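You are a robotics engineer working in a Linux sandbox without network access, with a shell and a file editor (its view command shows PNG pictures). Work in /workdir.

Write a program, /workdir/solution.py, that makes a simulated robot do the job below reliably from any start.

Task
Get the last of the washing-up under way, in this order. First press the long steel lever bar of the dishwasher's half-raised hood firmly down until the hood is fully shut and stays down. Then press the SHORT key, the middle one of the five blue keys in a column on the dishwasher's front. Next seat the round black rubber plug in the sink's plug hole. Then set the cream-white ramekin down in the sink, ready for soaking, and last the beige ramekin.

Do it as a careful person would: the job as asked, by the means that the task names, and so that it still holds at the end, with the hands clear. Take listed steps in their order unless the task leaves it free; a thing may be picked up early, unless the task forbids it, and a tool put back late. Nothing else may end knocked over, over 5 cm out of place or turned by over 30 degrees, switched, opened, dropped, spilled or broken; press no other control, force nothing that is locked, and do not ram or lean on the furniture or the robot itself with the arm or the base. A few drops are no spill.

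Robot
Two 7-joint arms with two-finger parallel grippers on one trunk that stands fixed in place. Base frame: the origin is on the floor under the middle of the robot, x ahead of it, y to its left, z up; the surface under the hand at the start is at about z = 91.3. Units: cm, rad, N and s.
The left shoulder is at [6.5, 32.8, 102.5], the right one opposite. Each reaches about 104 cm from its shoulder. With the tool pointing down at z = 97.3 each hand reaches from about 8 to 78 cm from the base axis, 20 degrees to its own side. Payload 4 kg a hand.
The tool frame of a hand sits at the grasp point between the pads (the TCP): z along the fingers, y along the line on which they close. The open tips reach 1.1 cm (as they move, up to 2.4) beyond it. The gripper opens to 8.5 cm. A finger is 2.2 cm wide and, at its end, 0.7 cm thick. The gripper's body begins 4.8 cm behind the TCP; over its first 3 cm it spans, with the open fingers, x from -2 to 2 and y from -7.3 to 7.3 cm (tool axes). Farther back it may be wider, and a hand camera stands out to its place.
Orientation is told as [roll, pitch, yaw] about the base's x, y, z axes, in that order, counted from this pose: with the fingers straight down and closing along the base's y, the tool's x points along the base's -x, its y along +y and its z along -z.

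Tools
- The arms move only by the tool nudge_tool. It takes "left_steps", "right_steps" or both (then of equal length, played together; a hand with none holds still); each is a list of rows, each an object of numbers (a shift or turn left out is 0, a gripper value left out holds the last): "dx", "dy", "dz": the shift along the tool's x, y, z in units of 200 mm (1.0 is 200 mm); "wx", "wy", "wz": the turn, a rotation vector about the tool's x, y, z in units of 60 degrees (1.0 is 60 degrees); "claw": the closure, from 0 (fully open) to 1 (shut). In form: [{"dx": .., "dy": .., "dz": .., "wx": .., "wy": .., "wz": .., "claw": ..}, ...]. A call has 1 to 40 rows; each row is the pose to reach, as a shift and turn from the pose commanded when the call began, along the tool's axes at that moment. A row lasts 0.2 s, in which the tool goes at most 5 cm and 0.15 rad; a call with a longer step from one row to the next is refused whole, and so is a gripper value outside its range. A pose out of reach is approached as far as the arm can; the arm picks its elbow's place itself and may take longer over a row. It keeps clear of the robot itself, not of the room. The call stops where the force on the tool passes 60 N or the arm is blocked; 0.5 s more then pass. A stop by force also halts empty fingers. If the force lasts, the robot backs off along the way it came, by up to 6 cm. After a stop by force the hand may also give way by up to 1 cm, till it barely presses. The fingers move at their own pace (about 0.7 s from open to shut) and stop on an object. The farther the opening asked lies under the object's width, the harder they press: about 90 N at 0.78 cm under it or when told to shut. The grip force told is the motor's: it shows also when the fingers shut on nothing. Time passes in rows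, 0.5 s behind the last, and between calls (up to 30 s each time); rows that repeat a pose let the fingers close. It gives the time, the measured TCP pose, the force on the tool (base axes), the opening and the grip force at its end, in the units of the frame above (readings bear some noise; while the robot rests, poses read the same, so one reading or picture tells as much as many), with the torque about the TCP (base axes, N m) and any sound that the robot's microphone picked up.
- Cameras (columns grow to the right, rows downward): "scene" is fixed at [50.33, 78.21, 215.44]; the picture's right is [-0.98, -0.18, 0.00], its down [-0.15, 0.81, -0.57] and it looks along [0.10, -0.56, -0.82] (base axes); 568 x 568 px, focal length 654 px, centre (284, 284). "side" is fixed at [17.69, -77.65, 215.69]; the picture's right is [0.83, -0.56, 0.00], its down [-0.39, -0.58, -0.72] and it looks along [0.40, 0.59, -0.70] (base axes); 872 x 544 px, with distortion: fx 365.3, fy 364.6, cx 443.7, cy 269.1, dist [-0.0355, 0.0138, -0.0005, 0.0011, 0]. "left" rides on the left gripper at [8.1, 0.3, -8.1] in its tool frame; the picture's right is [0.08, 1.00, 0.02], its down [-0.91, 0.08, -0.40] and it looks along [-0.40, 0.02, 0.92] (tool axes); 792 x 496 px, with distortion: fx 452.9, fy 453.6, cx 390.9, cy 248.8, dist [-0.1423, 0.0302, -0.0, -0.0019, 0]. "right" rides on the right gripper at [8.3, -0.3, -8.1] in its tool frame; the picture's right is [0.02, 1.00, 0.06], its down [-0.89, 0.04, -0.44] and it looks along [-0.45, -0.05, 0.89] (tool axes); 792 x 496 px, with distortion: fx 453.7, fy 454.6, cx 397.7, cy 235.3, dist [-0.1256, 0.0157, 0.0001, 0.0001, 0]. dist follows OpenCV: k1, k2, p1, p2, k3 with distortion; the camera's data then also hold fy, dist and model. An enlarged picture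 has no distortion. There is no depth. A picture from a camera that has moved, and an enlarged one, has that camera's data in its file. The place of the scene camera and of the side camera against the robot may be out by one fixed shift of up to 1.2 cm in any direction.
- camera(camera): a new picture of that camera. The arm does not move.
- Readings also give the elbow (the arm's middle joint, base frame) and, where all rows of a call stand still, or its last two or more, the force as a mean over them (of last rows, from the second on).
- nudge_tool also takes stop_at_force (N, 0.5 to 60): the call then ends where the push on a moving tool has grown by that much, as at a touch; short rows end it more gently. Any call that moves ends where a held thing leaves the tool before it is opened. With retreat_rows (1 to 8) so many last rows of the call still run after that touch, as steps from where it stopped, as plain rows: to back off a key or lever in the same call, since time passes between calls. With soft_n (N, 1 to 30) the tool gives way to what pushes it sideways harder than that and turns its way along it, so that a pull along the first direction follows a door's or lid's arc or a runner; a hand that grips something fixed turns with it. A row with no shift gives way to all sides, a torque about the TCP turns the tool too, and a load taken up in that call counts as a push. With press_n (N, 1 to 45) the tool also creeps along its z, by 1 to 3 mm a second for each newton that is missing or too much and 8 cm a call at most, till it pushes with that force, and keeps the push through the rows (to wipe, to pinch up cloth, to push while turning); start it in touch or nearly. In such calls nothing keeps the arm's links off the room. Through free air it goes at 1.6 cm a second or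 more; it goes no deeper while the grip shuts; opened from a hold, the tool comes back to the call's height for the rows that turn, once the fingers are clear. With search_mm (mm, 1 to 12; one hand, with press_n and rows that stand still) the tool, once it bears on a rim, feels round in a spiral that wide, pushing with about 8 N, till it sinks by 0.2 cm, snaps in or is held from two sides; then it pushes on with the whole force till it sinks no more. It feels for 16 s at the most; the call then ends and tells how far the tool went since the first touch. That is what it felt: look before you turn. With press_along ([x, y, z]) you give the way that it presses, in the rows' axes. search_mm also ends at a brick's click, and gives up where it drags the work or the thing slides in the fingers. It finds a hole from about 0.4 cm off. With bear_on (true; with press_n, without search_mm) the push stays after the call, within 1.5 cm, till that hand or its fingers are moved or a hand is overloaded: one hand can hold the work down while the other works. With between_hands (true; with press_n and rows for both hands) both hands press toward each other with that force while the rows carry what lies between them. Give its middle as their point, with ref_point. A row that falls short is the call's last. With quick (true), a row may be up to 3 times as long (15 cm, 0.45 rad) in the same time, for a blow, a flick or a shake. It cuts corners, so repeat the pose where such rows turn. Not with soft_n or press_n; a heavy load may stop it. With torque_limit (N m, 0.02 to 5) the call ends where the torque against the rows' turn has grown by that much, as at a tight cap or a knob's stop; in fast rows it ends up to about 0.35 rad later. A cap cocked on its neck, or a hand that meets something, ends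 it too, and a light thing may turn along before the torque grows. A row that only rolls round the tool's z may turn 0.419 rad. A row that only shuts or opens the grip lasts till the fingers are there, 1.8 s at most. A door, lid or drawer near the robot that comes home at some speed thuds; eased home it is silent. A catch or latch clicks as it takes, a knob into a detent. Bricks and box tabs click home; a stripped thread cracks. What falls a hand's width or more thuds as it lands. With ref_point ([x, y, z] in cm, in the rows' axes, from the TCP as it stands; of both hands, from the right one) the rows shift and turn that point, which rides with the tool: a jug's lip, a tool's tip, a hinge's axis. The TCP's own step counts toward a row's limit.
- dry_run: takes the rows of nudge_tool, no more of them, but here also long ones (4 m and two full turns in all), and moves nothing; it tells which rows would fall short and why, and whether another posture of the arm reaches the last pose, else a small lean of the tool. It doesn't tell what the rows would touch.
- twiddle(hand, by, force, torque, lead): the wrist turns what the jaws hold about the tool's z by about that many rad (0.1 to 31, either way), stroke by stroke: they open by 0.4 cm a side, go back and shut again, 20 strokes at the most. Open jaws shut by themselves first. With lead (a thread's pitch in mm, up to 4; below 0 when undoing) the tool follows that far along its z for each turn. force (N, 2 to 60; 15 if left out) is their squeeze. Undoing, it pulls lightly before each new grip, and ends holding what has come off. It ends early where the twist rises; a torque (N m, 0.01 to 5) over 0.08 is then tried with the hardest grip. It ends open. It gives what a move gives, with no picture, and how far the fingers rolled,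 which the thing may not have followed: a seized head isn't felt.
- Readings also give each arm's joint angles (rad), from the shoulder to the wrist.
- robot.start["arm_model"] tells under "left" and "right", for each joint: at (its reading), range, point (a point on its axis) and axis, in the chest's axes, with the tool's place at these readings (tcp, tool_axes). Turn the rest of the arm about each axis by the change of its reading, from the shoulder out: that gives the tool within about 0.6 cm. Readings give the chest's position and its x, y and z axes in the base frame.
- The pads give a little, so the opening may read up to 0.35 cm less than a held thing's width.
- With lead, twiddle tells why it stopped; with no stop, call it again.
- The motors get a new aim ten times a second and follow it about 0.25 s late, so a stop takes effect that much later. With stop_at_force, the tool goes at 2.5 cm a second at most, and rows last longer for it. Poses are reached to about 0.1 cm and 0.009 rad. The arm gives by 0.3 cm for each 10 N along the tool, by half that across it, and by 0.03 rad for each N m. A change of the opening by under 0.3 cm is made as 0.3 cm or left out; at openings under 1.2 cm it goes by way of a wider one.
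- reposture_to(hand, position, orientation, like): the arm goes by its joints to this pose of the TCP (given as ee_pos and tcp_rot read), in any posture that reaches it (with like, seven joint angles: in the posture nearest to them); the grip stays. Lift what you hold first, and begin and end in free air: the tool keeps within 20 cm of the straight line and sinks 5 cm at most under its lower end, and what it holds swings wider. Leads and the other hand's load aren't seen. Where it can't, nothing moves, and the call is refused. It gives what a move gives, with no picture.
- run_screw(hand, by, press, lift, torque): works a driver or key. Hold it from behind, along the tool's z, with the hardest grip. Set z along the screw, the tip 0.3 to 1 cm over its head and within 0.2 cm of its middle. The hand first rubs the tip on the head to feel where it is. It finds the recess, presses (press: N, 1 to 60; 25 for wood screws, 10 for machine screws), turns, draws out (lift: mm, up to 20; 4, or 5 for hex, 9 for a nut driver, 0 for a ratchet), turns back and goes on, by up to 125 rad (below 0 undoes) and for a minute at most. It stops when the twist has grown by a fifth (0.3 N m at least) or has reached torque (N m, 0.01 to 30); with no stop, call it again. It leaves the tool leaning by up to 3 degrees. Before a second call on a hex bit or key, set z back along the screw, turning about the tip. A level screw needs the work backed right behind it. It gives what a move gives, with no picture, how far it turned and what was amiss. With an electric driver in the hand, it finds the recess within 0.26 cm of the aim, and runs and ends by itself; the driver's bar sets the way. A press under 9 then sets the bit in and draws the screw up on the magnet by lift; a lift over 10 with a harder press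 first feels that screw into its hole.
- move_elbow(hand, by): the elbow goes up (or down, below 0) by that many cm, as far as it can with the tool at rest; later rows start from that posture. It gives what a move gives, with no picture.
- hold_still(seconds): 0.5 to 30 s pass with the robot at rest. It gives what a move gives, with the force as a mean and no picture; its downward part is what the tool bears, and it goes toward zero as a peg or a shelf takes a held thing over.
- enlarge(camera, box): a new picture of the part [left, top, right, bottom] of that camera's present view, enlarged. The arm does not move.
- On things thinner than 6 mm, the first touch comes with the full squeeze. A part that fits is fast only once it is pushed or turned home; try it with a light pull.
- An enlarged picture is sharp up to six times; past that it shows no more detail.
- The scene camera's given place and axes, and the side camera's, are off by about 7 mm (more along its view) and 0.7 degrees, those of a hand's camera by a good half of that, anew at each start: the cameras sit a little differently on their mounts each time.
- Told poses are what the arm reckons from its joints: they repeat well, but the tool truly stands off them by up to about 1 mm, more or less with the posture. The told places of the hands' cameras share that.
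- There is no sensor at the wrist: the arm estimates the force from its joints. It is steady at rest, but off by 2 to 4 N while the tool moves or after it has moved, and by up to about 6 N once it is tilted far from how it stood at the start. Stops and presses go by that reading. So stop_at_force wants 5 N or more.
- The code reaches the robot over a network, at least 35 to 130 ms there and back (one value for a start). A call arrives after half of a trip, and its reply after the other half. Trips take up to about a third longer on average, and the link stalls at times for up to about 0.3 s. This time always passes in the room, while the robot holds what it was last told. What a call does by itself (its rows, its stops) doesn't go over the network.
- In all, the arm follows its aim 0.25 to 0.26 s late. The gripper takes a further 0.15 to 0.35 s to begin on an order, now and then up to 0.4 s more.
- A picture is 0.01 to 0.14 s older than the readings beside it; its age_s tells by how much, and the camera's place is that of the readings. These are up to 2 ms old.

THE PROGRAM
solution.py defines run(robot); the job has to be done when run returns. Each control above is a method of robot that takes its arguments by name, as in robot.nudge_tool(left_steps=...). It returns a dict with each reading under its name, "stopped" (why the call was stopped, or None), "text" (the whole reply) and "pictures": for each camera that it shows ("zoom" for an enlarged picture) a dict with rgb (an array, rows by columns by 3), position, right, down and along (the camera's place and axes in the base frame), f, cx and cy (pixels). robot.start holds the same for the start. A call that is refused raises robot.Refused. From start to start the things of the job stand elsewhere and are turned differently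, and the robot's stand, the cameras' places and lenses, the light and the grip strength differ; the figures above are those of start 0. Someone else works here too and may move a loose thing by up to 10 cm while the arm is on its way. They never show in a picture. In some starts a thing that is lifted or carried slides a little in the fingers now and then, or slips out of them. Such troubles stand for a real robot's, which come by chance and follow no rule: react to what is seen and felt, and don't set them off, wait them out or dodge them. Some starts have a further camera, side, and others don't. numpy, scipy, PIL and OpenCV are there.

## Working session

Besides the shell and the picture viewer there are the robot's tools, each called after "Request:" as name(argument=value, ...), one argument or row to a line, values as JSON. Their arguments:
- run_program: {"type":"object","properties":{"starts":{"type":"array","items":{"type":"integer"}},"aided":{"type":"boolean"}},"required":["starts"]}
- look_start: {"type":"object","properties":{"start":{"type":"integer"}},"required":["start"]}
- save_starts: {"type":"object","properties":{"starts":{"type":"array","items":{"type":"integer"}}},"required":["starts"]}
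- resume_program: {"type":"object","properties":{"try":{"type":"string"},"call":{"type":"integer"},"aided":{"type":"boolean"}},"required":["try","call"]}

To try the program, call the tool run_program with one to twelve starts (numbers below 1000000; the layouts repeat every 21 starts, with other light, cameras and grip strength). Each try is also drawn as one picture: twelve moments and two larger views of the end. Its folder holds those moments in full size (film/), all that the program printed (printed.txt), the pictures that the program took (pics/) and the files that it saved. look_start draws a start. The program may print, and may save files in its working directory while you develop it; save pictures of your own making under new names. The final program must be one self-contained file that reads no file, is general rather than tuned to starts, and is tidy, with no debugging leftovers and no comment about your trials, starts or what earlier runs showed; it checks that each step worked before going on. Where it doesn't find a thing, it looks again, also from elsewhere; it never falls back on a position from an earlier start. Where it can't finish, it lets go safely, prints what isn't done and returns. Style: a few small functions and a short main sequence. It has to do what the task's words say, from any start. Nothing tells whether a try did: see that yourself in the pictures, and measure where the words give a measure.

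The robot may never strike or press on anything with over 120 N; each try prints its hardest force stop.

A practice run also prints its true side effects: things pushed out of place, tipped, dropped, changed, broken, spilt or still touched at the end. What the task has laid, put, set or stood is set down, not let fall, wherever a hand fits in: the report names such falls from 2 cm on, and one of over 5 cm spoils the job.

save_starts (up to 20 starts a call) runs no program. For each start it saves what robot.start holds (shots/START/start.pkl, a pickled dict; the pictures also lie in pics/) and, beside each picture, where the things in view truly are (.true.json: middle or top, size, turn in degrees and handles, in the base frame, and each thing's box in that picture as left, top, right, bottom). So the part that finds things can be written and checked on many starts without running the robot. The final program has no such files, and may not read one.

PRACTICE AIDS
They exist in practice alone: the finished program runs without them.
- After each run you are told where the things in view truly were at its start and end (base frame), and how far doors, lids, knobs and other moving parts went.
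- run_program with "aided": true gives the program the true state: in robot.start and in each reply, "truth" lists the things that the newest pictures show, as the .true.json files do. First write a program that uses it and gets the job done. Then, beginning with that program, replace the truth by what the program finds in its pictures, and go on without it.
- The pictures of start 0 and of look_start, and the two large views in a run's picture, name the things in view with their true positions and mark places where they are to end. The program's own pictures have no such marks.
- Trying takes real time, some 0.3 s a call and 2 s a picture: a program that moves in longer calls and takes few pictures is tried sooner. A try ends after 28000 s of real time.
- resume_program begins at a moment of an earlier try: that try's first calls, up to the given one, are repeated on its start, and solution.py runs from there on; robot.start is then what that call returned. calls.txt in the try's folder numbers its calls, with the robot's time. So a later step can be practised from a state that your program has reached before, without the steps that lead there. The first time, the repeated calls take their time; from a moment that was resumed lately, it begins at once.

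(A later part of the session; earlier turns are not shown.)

View /workdir/v/a.png

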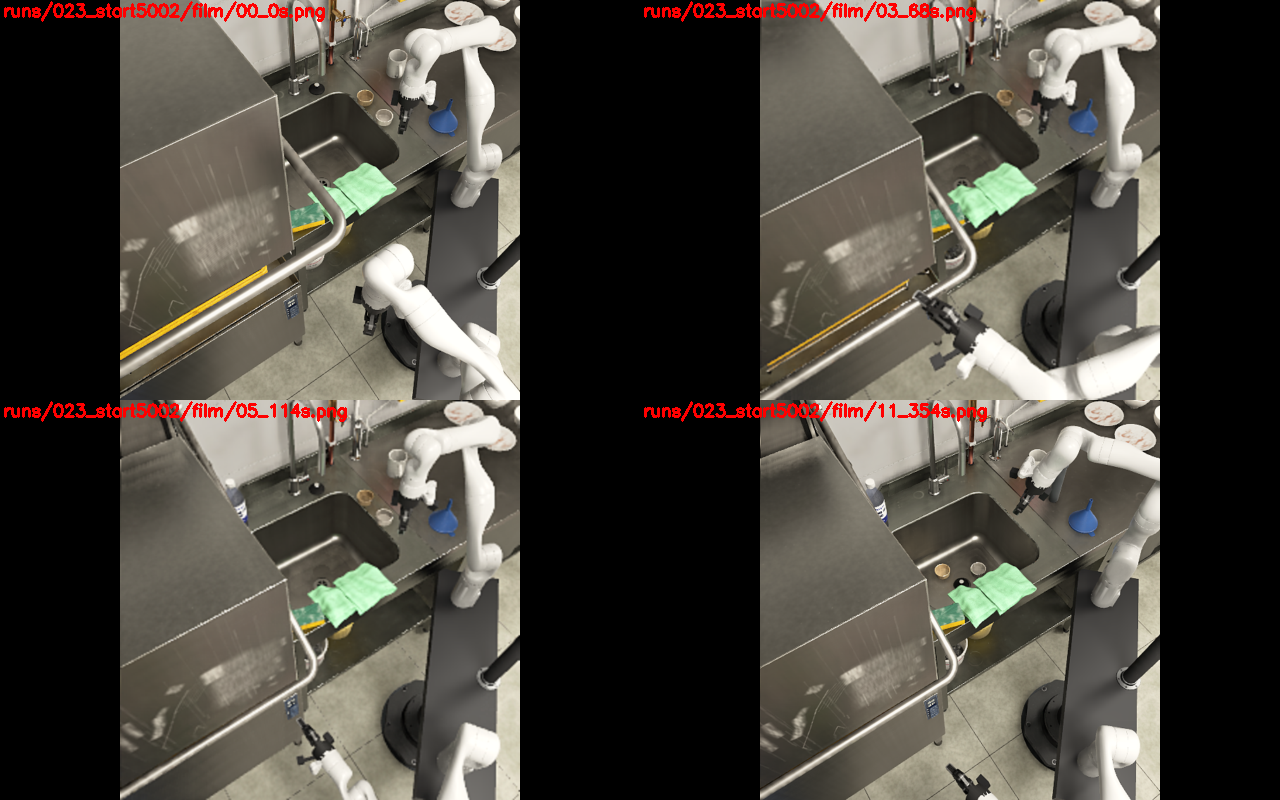

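Request:
run_program(
  starts=[5001,5003,5004,5007,5014,5015,5016,5018,5020],
)

```text
start 5001: the program ran to its end; ended at 346 s after 195 calls; force stops 0; side effects: none; picture: runs/024_start5001/film.png
truly, at the start (base frame, cm): hood handle middle [96.6, 36.9, 151.2], turned to 30.0 degrees (shut 0.0, open 60.0); short wash key middle [64.9, 27.8, 68.2], slid to -0.0 (shut 0.0, open 0.2); sink plug middle [73.1, -69.2, 91.9], turned -176.0 degrees; plug hole top [67.9, -32.9, 61.5], turned -134.0 degrees; ramekin middle [37.0, -42.4, 91.9], turned -140.0 degrees; sink top [67.9, -32.9, 61.5], turned -134.0 degrees; ramekin middle [50.9, -55.6, 91.9], turned 134.0 degrees; microfibre cloth middle [48.8, -17.7, 91.3], its own corners [[48.0, -5.8, 89.4], [47.6, -6.6, 91.1], [60.4, -17.5, 88.8], [59.3, -16.5, 87.3]], 46% lying open; funnel middle [21.7, -55.9, 97.0], turned -146.0 degrees; microfibre cloth middle [59.1, -7.9, 91.1], its own corners [[55.3, 1.9, 90.6], [56.3, 0.9, 92.8], [68.6, -10.0, 89.4], [66.8, -6.6, 86.8]], 48% lying open; mug middle [41.2, -71.7, 95.9], turned -67.0 degrees
truly, at the end (base frame, cm): hood handle middle [101.0, 32.7, 125.2], turned to -0.0 degrees (shut 0.0, open 60.0); short wash key middle [64.9, 27.8, 68.2], slid to -0.0 (shut 0.0, open 0.2); sink plug middle [68.1, -33.0, 63.0], turned -123.0 degrees; plug hole top [67.9, -32.9, 61.5], turned -134.0 degrees; ramekin middle [56.6, -38.7, 63.0], turned -132.0 degrees; sink top [67.9, -32.9, 61.5], turned -134.0 degrees; ramekin middle [68.2, -44.2, 63.0], turned 142.0 degrees; drain key middle [64.9, 27.8, 73.4], slid to -0.0 (shut 0.0, open 0.2); long wash key middle [64.9, 27.8, 70.8], slid to -0.0 (shut 0.0, open 0.2); rinse key middle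 [64.9, 27.8, 65.6], slid to -0.0 (shut 0.0, open 0.2); power key middle [64.9, 27.8, 62.8], slid to -0.0 (shut 0.0, open 0.2); microfibre cloth middle [48.8, -17.7, 91.3], its own corners [[48.0, -5.8, 89.4], [47.6, -6.6, 91.1], [60.4, -17.5, 88.8], [59.3, -16.5, 87.3]], 46% lying open; funnel middle [21.7, -55.9, 97.0], turned -146.0 degrees; mug middle [41.2, -71.7, 95.9], turned -67.0 degrees; spray tap spout middle [80.2, -53.0, 126.6], turned to 0.0 degrees (shut 0.0, open 60.0); crumpled paper towel middle [68.1, 80.7, 66.9], turned -141.0 degrees
truly, parts that move: hood handle turns from 0 (shut) to 60 (open) degrees: 30 at the start, -0 to 30 on the way, -0 at the end; short wash key slides from 0 (shut) to 2 (open) mm: -0 at the start, -0 to 2 on the way, -0 at the end; drain key slides from 0 (shut) to 2 (open) mm: -0 at the start, -0 to -0 on the way, -0 at the end; long wash key slides from 0 (shut) to 2 (open) mm: -0 at the start, -0 to -0 on the way, -0 at the end; rinse key slides from 0 (shut) to 2 (open) mm: -0 at the start, -0 to -0 on the way, -0 at the end; power key slides from 0 (shut) to 2 (open) mm: -0 at the start, -0 to -0 on the way, -0 at the end; right slide block turns from -2 (shut) to 62 (open) degrees: 30 at the start, -0 to 30 on the way, -0 at the end; dishwasher hood slides from 0 (shut) to 495 (open) mm: 243.8 at the start, 0.3 to 243.8 on the way, 0.3 at the end

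start 5003: the program ran to its end; ended at 361 s after 199 calls; force stops 0; side effects: none; picture: runs/024_start5003/film.png
truly, at the start (base frame, cm): hood handle middle [97.4, 32.8, 151.8], turned to 30.0 degrees (shut 0.0, open 60.0); short wash key middle [65.4, 25.0, 68.8], slid to -0.0 (shut 0.0, open 0.2); sink plug middle [71.3, -68.5, 92.5], turned -73.0 degrees; plug hole top [65.8, -35.8, 62.1], turned -136.0 degrees; ramekin middle [36.5, -46.1, 92.6], turned -114.0 degrees; sink top [65.8, -35.8, 62.1], turned -136.0 degrees; ramekin middle [50.2, -60.1, 92.6], turned -135.0 degrees; microfibre cloth middle [47.3, -19.8, 91.9], its own corners [[47.1, -7.9, 90.0], [46.6, -8.7, 91.7], [59.0, -20.1, 89.4], [57.9, -19.1, 88.0]], 46% lying open; microfibre cloth middle [58.0, -10.4, 91.7], its own corners [[54.6, -0.5, 91.2], [55.6, -1.6, 93.4], [67.5, -13.0, 90.0], [65.8, -9.5, 87.4]], 48% lying open; yellow pail middle [26.2, -67.6, 99.6], turned -155.0 degrees
truly, at the end (base frame, cm): hood handle middle [101.6, 28.4, 125.8], turned to -0.0 degrees (shut 0.0, open 60.0); short wash key middle [65.4, 25.0, 68.8], slid to -0.0 (shut 0.0, open 0.2); sink plug middle [65.9, -35.8, 63.6], turned -28.0 degrees; plug hole top [65.8, -35.8, 62.1], turned -136.0 degrees; ramekin middle [54.4, -41.3, 63.7], turned -104.0 degrees; sink top [65.8, -35.8, 62.1], turned -136.0 degrees; ramekin middle [65.6, -47.1, 63.7], turned -127.0 degrees; drain key middle [65.4, 25.0, 74.0], slid to -0.0 (shut 0.0, open 0.2); long wash key middle [65.4, 25.0, 71.4], slid to -0.0 (shut 0.0, open 0.2); rinse key middle [65.4, 25.0, 66.2], slid to -0.0 (shut 0.0, open 0.2); power key middle [65.4, 25.0, 63.4], slid to -0.0 (shut 0.0, open 0.2); microfibre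 cloth middle [47.3, -19.8, 91.9], its own corners [[47.1, -7.9, 90.0], [46.6, -8.7, 91.7], [59.0, -20.1, 89.4], [57.9, -19.1, 88.0]], 46% lying open; chrysanthemum head middle [66.7, 71.7, 67.1], turned -144.0 degrees; wilted leaves middle [59.9, 77.7, 66.0], turned -145.0 degrees; yellow pail middle [26.2, -67.6, 99.6], turned -155.0 degrees; wilted flower middle [72.6, 74.5, 66.4], turned -146.0 degrees
truly, parts that move: hood handle turns from 0 (shut) to 60 (open) degrees: 30 at the start, -0 to 30 on the way, -0 at the end; short wash key slides from 0 (shut) to 2 (open) mm: -0 at the start, -0 to 2 on the way, -0 at the end; drain key slides from 0 (shut) to 2 (open) mm: -0 at the start, -0 to -0 on the way, -0 at the end; long wash key slides from 0 (shut) to 2 (open) mm: -0 at the start, -0 to -0 on the way, -0 at the end; rinse key slides from 0 (shut) to 2 (open) mm: -0 at the start, -0 to -0 on the way, -0 at the end; power key slides from 0 (shut) to 2 (open) mm: -0 at the start, -0 to -0 on the way, -0 at the end; right slide block turns from -2 (shut) to 62 (open) degrees: 30 at the start, -0 to 30 on the way, -0 at the end; dishwasher hood slides from 0 (shut) to 495 (open) mm: 243.8 at the start, 0.3 to 243.8 on the way, 0.3 at the end

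start 5004: the program ran to its end; ended at 345 s after 196 calls; force stops 0; side effects: none; picture: runs/024_start5004/film.png
truly, at the start (base frame, cm): hood handle middle [96.3, 43.1, 152.4], turned to 30.0 degrees (shut 0.0, open 60.0); short wash key middle [65.2, 32.3, 69.4], slid to -0.0 (shut 0.0, open 0.2); sink plug middle [64.0, -58.7, 93.1], turned -131.0 degrees; plug hole top [71.5, -28.2, 62.7], turned -131.0 degrees; ramekin middle [44.3, -42.1, 93.1], turned -124.0 degrees; sink top [71.5, -28.2, 62.7], turned -131.0 degrees; ramekin middle [73.4, -66.5, 93.1], turned -145.0 degrees; microfibre cloth middle [51.5, -14.1, 92.5], its own corners [[50.1, -2.2, 90.6], [49.8, -3.0, 92.3], [63.2, -13.2, 90.0], [62.0, -12.3, 88.5]], 46% lying open; microfibre cloth middle [61.3, -3.7, 92.3], its own corners [[56.9, 5.9, 91.7], [58.0, 4.9, 94.0], [70.9, -5.3, 90.6], [69.0, -2.0, 88.0]], 48% lying open
truly, at the end (base frame, cm): hood handle middle [100.9, 39.2, 126.4], turned to -0.0 degrees (shut 0.0, open 60.0); short wash key middle [65.2, 32.3, 69.4], slid to -0.0 (shut 0.0, open 0.2); sink plug middle [71.5, -28.3, 64.2], turned -77.0 degrees; plug hole top [71.5, -28.2, 62.7], turned -131.0 degrees; ramekin middle [63.6, -37.3, 64.2], turned -121.0 degrees; sink top [71.5, -28.2, 62.7], turned -131.0 degrees; ramekin middle [76.5, -37.7, 64.2], turned -127.0 degrees; drain key middle [65.2, 32.3, 74.6], slid to -0.0 (shut 0.0, open 0.2); long wash key middle [65.2, 32.3, 72.0], slid to -0.0 (shut 0.0, open 0.2); rinse key middle [65.2, 32.3, 66.8], slid to -0.0 (shut 0.0, open 0.2); power key middle [65.2, 32.3, 64.0], slid to -0.0 (shut 0.0, open 0.2); microfibre cloth middle [51.5, -14.1, 92.5], its own corners [[50.1,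 -2.2, 90.6], [49.8, -3.0, 92.3], [63.2, -13.2, 90.0], [62.0, -12.3, 88.5]], 46% lying open; chrysanthemum head middle [67.7, 74.8, 67.1], turned -138.0 degrees; wilted leaves middle [59.9, 80.5, 66.0], turned -138.0 degrees; wilted flower middle [74.2, 78.0, 66.2], turned -138.0 degrees; spray tap spout middle [84.9, -47.6, 127.8], turned to 0.0 degrees (shut 0.0, open 60.0)
truly, parts that move: hood handle turns from 0 (shut) to 60 (open) degrees: 30 at the start, -0 to 30 on the way, -0 at the end; short wash key slides from 0 (shut) to 2 (open) mm: -0 at the start, -0 to 2 on the way, -0 at the end; drain key slides from 0 (shut) to 2 (open) mm: -0 at the start, -0 to -0 on the way, -0 at the end; long wash key slides from 0 (shut) to 2 (open) mm: -0 at the start, -0 to -0 on the way, -0 at the end; rinse key slides from 0 (shut) to 2 (open) mm: -0 at the start, -0 to -0 on the way, -0 at the end; power key slides from 0 (shut) to 2 (open) mm: -0 at the start, -0 to -0 on the way, -0 at the end; right slide block turns from -2 (shut) to 62 (open) degrees: 30 at the start, -0 to 30 on the way, -0 at the end; dishwasher hood slides from 0 (shut) to 495 (open) mm: 243.8 at the start, 0.3 to 243.8 on the way, 0.3 at the end

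start 5007: the program ran to its end; ended at 360 s after 202 calls; force stops 0; side effects: none; picture: runs/024_start5007/film.png
truly, at the start (base frame, cm): hood handle middle [97.9, 22.2, 152.9], turned to 30.0 degrees (shut 0.0, open 60.0); short wash key middle [65.6, 15.8, 70.0], slid to -0.0 (shut 0.0, open 0.2); sink plug middle [64.2, -79.8, 93.6], turned -65.0 degrees; plug hole top [63.3, -44.9, 63.3], turned -139.0 degrees; ramekin middle [31.5, -51.6, 93.7], turned -147.0 degrees; sink top [63.3, -44.9, 63.3], turned -139.0 degrees; ramekin middle [42.1, -63.1, 93.7], turned 46.0 degrees; microfibre cloth middle [45.5, -28.1, 93.0], its own corners [[45.8, -16.2, 91.1], [45.3, -16.9, 92.8], [57.1, -28.9, 90.5], [56.1, -27.9, 89.1]], 46% lying open; microfibre cloth middle [56.6, -19.2, 92.8], its own corners [[53.7, -9.1, 92.3], [54.6, -10.2, 94.6], [65.9, -22.2, 91.1], [64.5, -18.6, 88.5]], 48% lying open; tumbler middle [18.7, -66.4, 97.5], turned -23.0 degrees; scouring sponge middle [66.4, -9.9, 94.5]
truly, at the end (base frame, cm): hood handle middle [101.9, 17.6, 126.9], turned to -0.0 degrees (shut 0.0, open 60.0); short wash key middle [65.6, 15.8, 70.0], slid to -0.0 (shut 0.0, open 0.2); sink plug middle [63.4, -44.9, 64.7], turned -17.0 degrees; plug hole top [63.3, -44.9, 63.3], turned -139.0 degrees; ramekin middle [51.3, -49.7, 64.8], turned -137.0 degrees; sink top [63.3, -44.9, 63.3], turned -139.0 degrees; ramekin middle [62.4, -56.3, 64.8], turned 50.0 degrees; drain key middle [65.6, 15.8, 75.2], slid to -0.0 (shut 0.0, open 0.2); long wash key middle [65.6, 15.8, 72.6], slid to -0.0 (shut 0.0, open 0.2); rinse key middle [65.6, 15.8, 67.4], slid to -0.0 (shut 0.0, open 0.2); power key middle [65.6, 15.8, 64.6],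 slid to -0.0 (shut 0.0, open 0.2); chrysanthemum head middle [74.4, 53.0, 68.1], turned -146.0 degrees; microfibre cloth middle [45.5, -28.1, 93.0], its own corners [[45.8, -16.2, 91.1], [45.3, -16.9, 92.8], [57.1, -28.9, 90.5], [56.1, -27.9, 89.1]], 46% lying open; tumbler middle [18.7, -66.4, 97.5], turned -23.0 degrees; crumpled paper towel middle [72.2, 64.5, 69.2], turned -146.0 degrees; spray tap spout middle [73.8, -66.0, 128.4], turned to 0.0 degrees (shut 0.0, open 60.0)
truly, parts that move: hood handle turns from 0 (shut) to 60 (open) degrees: 30 at the start, -0 to 30 on the way, -0 at the end; short wash key slides from 0 (shut) to 2 (open) mm: -0 at the start, -0 to 2 on the way, -0 at the end; drain key slides from 0 (shut) to 2 (open) mm: -0 at the start, -0 to -0 on the way, -0 at the end; long wash key slides from 0 (shut) to 2 (open) mm: -0 at the start, -0 to -0 on the way, -0 at the end; rinse key slides from 0 (shut) to 2 (open) mm: -0 at the start, -0 to -0 on the way, -0 at the end; power key slides from 0 (shut) to 2 (open) mm: -0 at the start, -0 to -0 on the way, -0 at the end; right slide block turns from -2 (shut) to 62 (open) degrees: 30 at the start, -0 to 30 on the way, -0 at the end; dishwasher hood slides from 0 (shut) to 495 (open) mm: 243.8 at the start, 0.3 to 243.8 on the way, 0.3 at the end

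start 5014: the program ran to its end; ended at 314 s after 177 calls; force stops 0; side effects: none; picture: runs/024_start5014/film.png
truly, at the start (base frame, cm): hood handle middle [98.9, 32.4, 152.9], turned to 30.0 degrees (shut 0.0, open 60.0); short wash key middle [67.0, 24.1, 70.0], slid to -0.0 (shut 0.0, open 0.2); sink plug middle [55.1, -62.9, 93.6], turned -58.0 degrees; plug hole top [68.4, -36.7, 63.3], turned -135.0 degrees; ramekin middle [36.2, -43.7, 93.7], turned -121.0 degrees; sink top [68.4, -36.7, 63.3], turned -135.0 degrees; ramekin middle [44.9, -53.1, 93.7], turned -136.0 degrees; microfibre cloth middle [49.7, -21.0, 93.0], its own corners [[49.2, -9.1, 91.1], [48.8, -9.9, 92.8], [61.3, -21.1, 90.5], [60.2, -20.1, 89.1]], 46% lying open; microfibre cloth middle [60.2, -11.5, 92.8], its own corners [[56.7, -1.5, 92.3], [57.7, -2.6, 94.6], [69.7, -13.9, 91.1], [68.0, -10.4, 88.5]], 48% lying open
truly, at the end (base frame, cm): hood handle middle [103.2, 28.0, 126.9], turned to -0.0 degrees (shut 0.0, open 60.0); short wash key middle [67.0, 24.1, 70.0], slid to -0.0 (shut 0.0, open 0.2); sink plug middle [68.6, -36.6, 64.7], turned 0.0 degrees; plug hole top [68.4, -36.7, 63.3], turned -135.0 degrees; ramekin middle [56.8, -42.0, 64.8], turned -113.0 degrees; sink top [68.4, -36.7, 63.3], turned -135.0 degrees; ramekin middle [65.4, -47.9, 64.8], turned -129.0 degrees; drain key middle [67.0, 24.1, 75.2], slid to -0.0 (shut 0.0, open 0.2); long wash key middle [67.0, 24.1, 72.6], slid to -0.0 (shut 0.0, open 0.2); rinse key middle [67.0, 24.1, 67.4], slid to -0.0 (shut 0.0, open 0.2); chrysanthemum head middle [73.6, 60.2, 67.4], turned -143.0 degrees; power key middle [67.0, 24.1, 64.6], slid to -0.0 (shut 0.0, open 0.2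); wilted leaves middle [66.3, 66.5, 66.4], turned -146.0 degrees; microfibre cloth middle [49.7, -21.0, 93.0], its own corners [[49.2, -9.1, 91.1], [48.8, -9.9, 92.8], [61.3, -21.1, 90.5], [60.2, -20.1, 89.1]], 46% lying open; wilted flower middle [80.1, 62.9, 66.7], turned -143.0 degrees; crumpled paper towel middle [70.8, 71.7, 68.7], turned -144.0 degrees
truly, parts that move: hood handle turns from 0 (shut) to 60 (open) degrees: 30 at the start, -0 to 30 on the way, -0 at the end; short wash key slides from 0 (shut) to 2 (open) mm: -0 at the start, -0 to 2 on the way, -0 at the end; drain key slides from 0 (shut) to 2 (open) mm: -0 at the start, -0 to -0 on the way, -0 at the end; long wash key slides from 0 (shut) to 2 (open) mm: -0 at the start, -0 to -0 on the way, -0 at the end; rinse key slides from 0 (shut) to 2 (open) mm: -0 at the start, -0 to -0 on the way, -0 at the end; power key slides from 0 (shut) to 2 (open) mm: -0 at the start, -0 to -0 on the way, -0 at the end; right slide block turns from -2 (shut) to 62 (open) degrees: 30 at the start, -0 to 30 on the way, -0 at the end; dishwasher hood slides from 0 (shut) to 495 (open) mm: 243.8 at the start, 0.3 to 243.8 on the way, 0.3 at the end

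start 5015: the program ran to its end; ended at 310 s after 177 calls; force stops 0; side effects: none; picture: runs/024_start5015/film.png
truly, at the start (base frame, cm): hood handle middle [100.9, 29.2, 151.6], turned to 30.0 degrees (shut 0.0, open 60.0); short wash key middle [68.7, 22.4, 68.7], slid to -0.0 (shut 0.0, open 0.2); sink plug middle [54.4, -65.5, 92.3], turned -138.0 degrees; plug hole top [67.3, -38.4, 62.0], turned -138.0 degrees; ramekin middle [37.3, -47.3, 92.4], turned -138.0 degrees; sink top [67.3, -38.4, 62.0], turned -138.0 degrees; ramekin middle [45.3, -56.2, 92.4], turned -140.0 degrees; microfibre cloth middle [49.3, -21.9, 91.8], its own corners [[49.4, -10.0, 89.8], [48.9, -10.7, 91.5], [60.9, -22.5, 89.2], [59.9, -21.5, 87.8]], 46% lying open; funnel middle [25.8, -64.7, 98.3], turned -169.0 degrees; microfibre cloth middle [60.3, -12.8, 91.6], its own corners [[57.2, -2.8, 91.0], [58.1, -3.9, 93.3], [69.6, -15.6, 89.9], [68.1, -12.1, 87.2]], 48% lying open
truly, at the end (base frame, cm): hood handle middle [105.0, 24.7, 125.6], turned to -0.0 degrees (shut 0.0, open 60.0); short wash key middle [68.7, 22.4, 68.7], slid to -0.0 (shut 0.0, open 0.2); sink plug middle [67.5, -38.4, 63.4], turned -81.0 degrees; plug hole top [67.3, -38.4, 62.0], turned -138.0 degrees; ramekin middle [57.1, -42.2, 63.5], turned -73.0 degrees; sink top [67.3, -38.4, 62.0], turned -138.0 degrees; ramekin middle [66.2, -48.6, 63.5], turned -130.0 degrees; drain key middle [68.7, 22.4, 73.9], slid to -0.0 (shut 0.0, open 0.2); long wash key middle [68.7, 22.4, 71.3], slid to -0.0 (shut 0.0, open 0.2); rinse key middle [68.7, 22.4, 66.1], slid to -0.0 (shut 0.0, open 0.2); power key middle [68.7, 22.4, 63.3], slid to -0.0 (shut 0.0, open 0.2); microfibre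 cloth middle [49.3, -21.9, 91.8], its own corners [[49.4, -10.0, 89.8], [48.9, -10.7, 91.5], [60.9, -22.5, 89.2], [59.9, -21.5, 87.8]], 46% lying open; chrysanthemum head middle [77.8, 63.5, 66.4], turned -145.0 degrees; funnel middle [25.8, -64.7, 98.3], turned -169.0 degrees; wilted flower middle [84.6, 66.0, 65.6], turned -145.0 degrees; spray tap spout middle [78.2, -59.3, 127.1], turned to 0.0 degrees (shut 0.0, open 60.0)
truly, parts that move: hood handle turns from 0 (shut) to 60 (open) degrees: 30 at the start, -0 to 30 on the way, -0 at the end; short wash key slides from 0 (shut) to 2 (open) mm: -0 at the start, -0 to 2 on the way, -0 at the end; drain key slides from 0 (shut) to 2 (open) mm: -0 at the start, -0 to -0 on the way, -0 at the end; long wash key slides from 0 (shut) to 2 (open) mm: -0 at the start, -0 to -0 on the way, -0 at the end; rinse key slides from 0 (shut) to 2 (open) mm: -0 at the start, -0 to -0 on the way, -0 at the end; power key slides from 0 (shut) to 2 (open) mm: -0 at the start, -0 to -0 on the way, -0 at the end; right slide block turns from -2 (shut) to 62 (open) degrees: 30 at the start, -0 to 30 on the way, -0 at the end; dishwasher hood slides from 0 (shut) to 495 (open) mm: 243.7 at the start, 0.3 to 243.7 on the way, 0.3 at the end

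start 5016: the program ran to its end; ended at 322 s after 180 calls; force stops 0; side effects: none; picture: runs/024_start5016/film.png
truly, at the start (base frame, cm): hood handle middle [100.3, 25.2, 151.8], turned to 30.0 degrees (shut 0.0, open 60.0); short wash key middle [67.8, 19.9, 68.8], slid to -0.0 (shut 0.0, open 0.2); sink plug middle [63.0, -73.7, 92.4], turned 167.0 degrees; plug hole top [63.7, -40.8, 62.1], turned -140.0 degrees; ramekin middle [35.4, -50.9, 92.5], turned -29.0 degrees; sink top [63.7, -40.8, 62.1], turned -140.0 degrees; ramekin middle [45.9, -63.7, 92.5], turned -135.0 degrees; microfibre cloth middle [46.4, -23.4, 91.9], its own corners [[47.1, -11.6, 89.9], [46.6, -12.3, 91.6], [58.0, -24.6, 89.3], [57.0, -23.5, 87.9]], 46% lying open; microfibre cloth middle [57.8, -14.9, 91.7], its own corners [[55.2, -4.7, 91.1], [56.1, -5.9, 93.4], [67.0, -18.2, 90.0], [65.7, -14.5, 87.4]], 48% lying open; mug middle [12.2, -56.8, 96.4], turned -158.0 degrees; mug middle [34.3, -75.9, 96.4], turned -54.0 degrees
truly, at the end (base frame, cm): hood handle middle [104.2, 20.5, 125.7], turned to -0.0 degrees (shut 0.0, open 60.0); short wash key middle [67.8, 19.9, 68.8], slid to -0.0 (shut 0.0, open 0.2); sink plug middle [63.7, -40.8, 63.5], turned -126.0 degrees; plug hole top [63.7, -40.8, 62.1], turned -140.0 degrees; ramekin middle [53.3, -44.1, 63.6], turned 33.0 degrees; sink top [63.7, -40.8, 62.1], turned -140.0 degrees; ramekin middle [62.6, -52.0, 63.6], turned -128.0 degrees; drain key middle [67.8, 19.9, 74.0], slid to -0.0 (shut 0.0, open 0.2); long wash key middle [67.8, 19.9, 71.4], slid to -0.0 (shut 0.0, open 0.2); rinse key middle [67.8, 19.9, 66.2], slid to -0.0 (shut 0.0, open 0.2); power key middle [67.8, 19.9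, 63.4], slid to -0.0 (shut 0.0, open 0.2); microfibre cloth middle [46.4, -23.4, 91.9], its own corners [[47.1, -11.6, 89.9], [46.6, -12.3, 91.6], [58.0, -24.6, 89.3], [57.0, -23.5, 87.9]], 46% lying open; mug middle [34.3, -75.9, 96.4], turned -54.0 degrees; mug middle [12.2, -56.8, 96.4], turned -158.0 degrees; spray tap spout middle [73.5, -62.2, 127.2], turned to 0.0 degrees (shut 0.0, open 60.0); microfibre cloth middle [57.8, -14.9, 91.7], its own corners [[55.2, -4.7, 91.1], [56.1, -5.9, 93.4], [67.0, -18.2, 90.0], [65.7, -14.5, 87.4]], 48% lying open
truly, parts that move: hood handle turns from 0 (shut) to 60 (open) degrees: 30 at the start, -0 to 30 on the way, -0 at the end; short wash key slides from 0 (shut) to 2 (open) mm: -0 at the start, -0 to 2 on the way, -0 at the end; drain key slides from 0 (shut) to 2 (open) mm: -0 at the start, -0 to -0 on the way, -0 at the end; long wash key slides from 0 (shut) to 2 (open) mm: -0 at the start, -0 to -0 on the way, -0 at the end; rinse key slides from 0 (shut) to 2 (open) mm: -0 at the start, -0 to -0 on the way, -0 at the end; power key slides from 0 (shut) to 2 (open) mm: -0 at the start, -0 to -0 on the way, -0 at the end; right slide block turns from -2 (shut) to 62 (open) degrees: 30 at the start, -0 to 30 on the way, -0 at the end; dishwasher hood slides from 0 (shut) to 495 (open) mm: 243.8 at the start, 0.3 to 243.8 on the way, 0.3 at the end

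start 5018: the program ran to its end; ended at 341 s after 199 calls; force stops 0; side effects: none; picture: runs/024_start5018/film.png
truly, at the start (base frame, cm): hood handle middle [92.6, 31.7, 151.7], turned to 30.0 degrees (shut 0.0, open 60.0); short wash key middle [60.7, 23.7, 68.7], slid to -0.0 (shut 0.0, open 0.2); sink plug middle [65.7, -76.8, 92.4], turned -146.0 degrees; plug hole top [61.5, -37.1, 62.0], turned -136.0 degrees; ramekin middle [33.1, -48.4, 92.4], turned -134.0 degrees; sink top [61.5, -37.1, 62.0], turned -136.0 degrees; ramekin middle [43.4, -59.1, 92.4], turned -151.0 degrees; microfibre cloth middle [42.9, -21.3, 91.8], its own corners [[42.6, -9.4, 89.9], [42.1, -10.1, 91.6], [54.6, -21.5, 89.3], [53.5, -20.5, 87.8]], 46% lying open; microfibre cloth middle [53.6, -11.8, 91.6], its own corners [[50.1, -1.9, 91.0], [51.1, -3.0, 93.3], [63.0, -14.3, 89.9], [61.4, -10.8, 87.3]], 48% lying open; funnel middle [8.6, -58.8, 97.7], turned -26.0 degrees
truly, at the end (base frame, cm): hood handle middle [96.9, 27.3, 125.7], turned to -0.0 degrees (shut 0.0, open 60.0); short wash key middle [60.7, 23.7, 68.7], slid to -0.0 (shut 0.0, open 0.2); sink plug middle [61.6, -37.3, 63.5], turned -89.0 degrees; plug hole top [61.5, -37.1, 62.0], turned -136.0 degrees; ramekin middle [49.9, -42.6, 63.5], turned -126.0 degrees; sink top [61.5, -37.1, 62.0], turned -136.0 degrees; ramekin middle [58.3, -48.4, 63.5], turned -143.0 degrees; drain key middle [60.7, 23.7, 73.9], slid to -0.0 (shut 0.0, open 0.2); long wash key middle [60.7, 23.7, 71.3], slid to -0.0 (shut 0.0, open 0.2); rinse key middle [60.7, 23.7, 66.1], slid to -0.0 (shut 0.0, open 0.2); power key middle [60.7, 23.7, 63.3], slid to -0.0 (shut 0.0, open 0.2); microfibre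 cloth middle [42.9, -21.3, 91.8], its own corners [[42.6, -9.4, 89.9], [42.1, -10.1, 91.6], [54.6, -21.5, 89.3], [53.5, -20.5, 87.8]], 46% lying open; chrysanthemum head middle [68.3, 65.0, 66.4], turned -143.0 degrees; wilted flower middle [75.0, 67.8, 65.6], turned -143.0 degrees; spray tap spout middle [73.1, -57.7, 127.1], turned to 0.0 degrees (shut 0.0, open 60.0); crumpled paper towel middle [65.7, 76.4, 67.2], turned -143.0 degrees
truly, parts that move: hood handle turns from 0 (shut) to 60 (open) degrees: 30 at the start, -0 to 30 on the way, -0 at the end; short wash key slides from 0 (shut) to 2 (open) mm: -0 at the start, -0 to 2 on the way, -0 at the end; drain key slides from 0 (shut) to 2 (open) mm: -0 at the start, -0 to -0 on the way, -0 at the end; long wash key slides from 0 (shut) to 2 (open) mm: -0 at the start, -0 to -0 on the way, -0 at the end; rinse key slides from 0 (shut) to 2 (open) mm: -0 at the start, -0 to -0 on the way, -0 at the end; power key slides from 0 (shut) to 2 (open) mm: -0 at the start, -0 to -0 on the way, -0 at the end; right slide block turns from -2 (shut) to 62 (open) degrees: 30 at the start, -0 to 30 on the way, -0 at the end; dishwasher hood slides from 0 (shut) to 495 (open) mm: 243.8 at the start, 0.3 to 243.8 on the way, 0.3 at the end

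start 5020: the program ran to its end; ended at 334 s after 195 calls; force stops 0; side effects: none; picture: runs/024_start5020/film.png
truly, at the start (base frame, cm): hood handle middle [84.3, 41.5, 151.4], turned to 30.0 degrees (shut 0.0, open 60.0); short wash key middle [53.2, 30.4, 68.5], slid to -0.0 (shut 0.0, open 0.2); sink plug middle [67.6, -70.0, 92.1], turned -106.0 degrees; plug hole top [60.0, -30.0, 61.8], turned -130.0 degrees; ramekin middle [34.9, -45.8, 92.2], turned -113.0 degrees; sink top [60.0, -30.0, 61.8], turned -130.0 degrees; ramekin middle [45.5, -54.7, 92.2], turned -130.0 degrees; microfibre cloth middle [39.9, -16.0, 91.6], its own corners [[38.4, -4.2, 89.6], [38.1, -5.0, 91.3], [51.6, -15.1, 89.0], [50.4, -14.2, 87.6]], 46% lying open; microfibre cloth middle [49.6, -5.5, 91.4], its own corners [[45.2, 4.0, 90.8], [46.3, 3.0, 93.1], [59.3, -7.1, 89.7], [57.3, -3.8, 87.0]], 48% lying open; cutlery basket middle [26.5, -66.6, 97.6], turned -10.0 degrees; deep insert pan middle [76.1, 28.2, 108.3], turned -130.0 degrees; scouring sponge middle [57.9, 5.1, 93.0]; spray tap spout middle [73.6, -49.3, 126.9], turned to 0.0 degrees (shut 0.0, open 60.0); drain key middle [53.2, 30.4, 73.7], slid to -0.0 (shut 0.0, open 0.2); long wash key middle [53.2, 30.4, 71.1], slid to -0.0 (shut 0.0, open 0.2)
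truly, at the end (base frame, cm): hood handle middle [88.9, 37.6, 125.4], turned to -0.0 degrees (shut 0.0, open 60.0); short wash key middle [53.2, 30.4, 68.5], slid to -0.0 (shut 0.0, open 0.2); sink plug middle [59.8, -29.9, 63.3], turned -47.0 degrees; plug hole top [60.0, -30.0, 61.8], turned -130.0 degrees; ramekin middle [48.9, -36.4, 63.3], turned -104.0 degrees; sink top [60.0, -30.0, 61.8], turned -130.0 degrees; ramekin middle [59.3, -39.8, 63.3], turned -122.0 degrees; drain key middle [53.2, 30.4, 73.7], slid to -0.0 (shut 0.0, open 0.2); long wash key middle [53.2, 30.4, 71.1], slid to -0.0 (shut 0.0, open 0.2); rinse key middle [53.2, 30.4, 65.9], slid to -0.0 (shut 0.0, open 0.2); power key middle [53.2, 30.4, 63.1], slid to -0.0 (shut 0.0, open 0.2); microfibre cloth middle [39.9, -16.0, 91.6], its own corners [[38.4, -4.2, 89.6], [38.1, -5.0, 91.3], [51.6, -15.1, 89.0], [50.4, -14.2, 87.6]], 46% lying open; cutlery basket middle [26.5, -66.6, 97.6], turned -10.0 degrees; spray tap spout middle [73.6, -49.3, 126.9], turned to 0.0 degrees (shut 0.0, open 60.0); microfibre cloth middle [49.6, -5.5, 91.4], its own corners [[45.2, 4.0, 90.8], [46.3, 3.0, 93.1], [59.3, -7.1, 89.7], [57.3, -3.8, 87.0]], 48% lying open; chrysanthemum head middle [55.2, 85.6, 65.6], turned -94.0 degrees
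truly, parts that move: hood handle turns from 0 (shut) to 60 (open) degrees: 30 at the start, -0 to 30 on the way, -0 at the end; short wash key slides from 0 (shut) to 2 (open) mm: -0 at the start, -0 to 2 on the way, -0 at the end; spray tap spout turns from 0 (shut) to 60 (open) degrees: 0 at the start, 0 to 0 on the way, 0 at the end; drain key slides from 0 (shut) to 2 (open) mm: -0 at the start, -0 to -0 on the way, -0 at the end; long wash key slides from 0 (shut) to 2 (open) mm: -0 at the start, -0 to -0 on the way, -0 at the end; rinse key slides from 0 (shut) to 2 (open) mm: -0 at the start, -0 to -0 on the way, -0 at the end; power key slides from 0 (shut) to 2 (open) mm: -0 at the start, -0 to -0 on the way, -0 at the end; right slide block turns from -2 (shut) to 62 (open) degrees: 30 at the start, -0 to 30 on the way, -0 at the end
```

```bash
cd /workdir && cat runs/02[34]_start50*/printed.txt | head; for d in runs/02[34]_start50*; do cmp -s $d/solution.py solution.py || echo differs $d; done
python3 - <<'E'
import glob, cv2, numpy as np
fs=sorted(glob.glob('runs/02[34]_start50*/film.png'), key=lambda f:f.split('start')[1])
ims=[]
for f in fs:
    im=cv2.imread(f)[600:,640:]
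    im=cv2.resize(im,(400,250),interpolation=cv2.INTER_AREA)
    cv2.putText(im,f.split('start')[1][:4],(5,20),0,0.7,(0,0,255),2)
    ims.append(im)
while len(ims)%4: ims.append(0*ims[0])
cv2.imwrite('v/ends.png',np.vstack([np.hstack(ims[i:i+4]) for i in range(0,len(ims),4)]))
print(len(fs))
E
grep -n "open(\|truth\|pickle\|imread\|imwrite" solution.py
```

```text
21
```

View /workdir/v/ends.png

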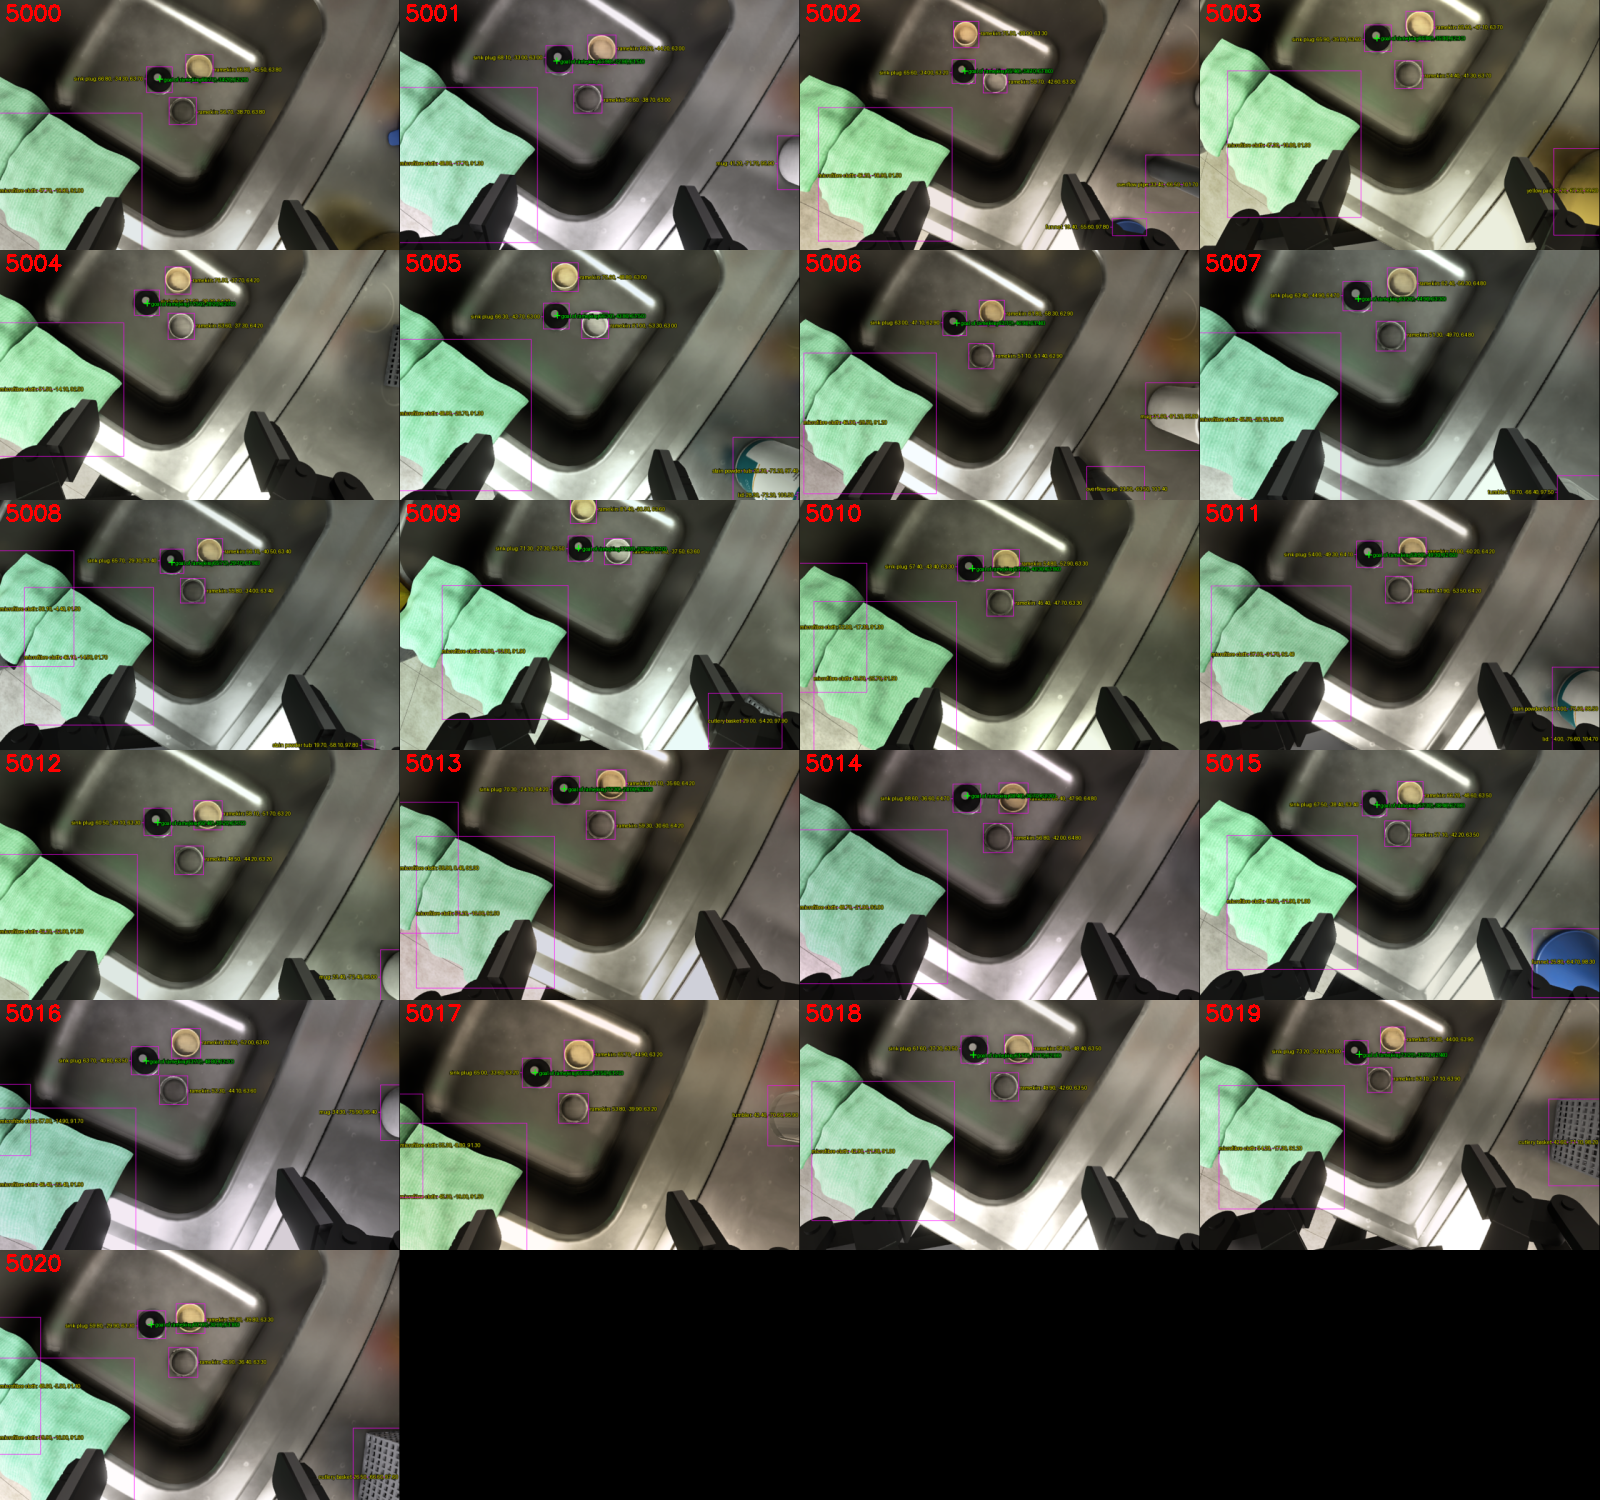

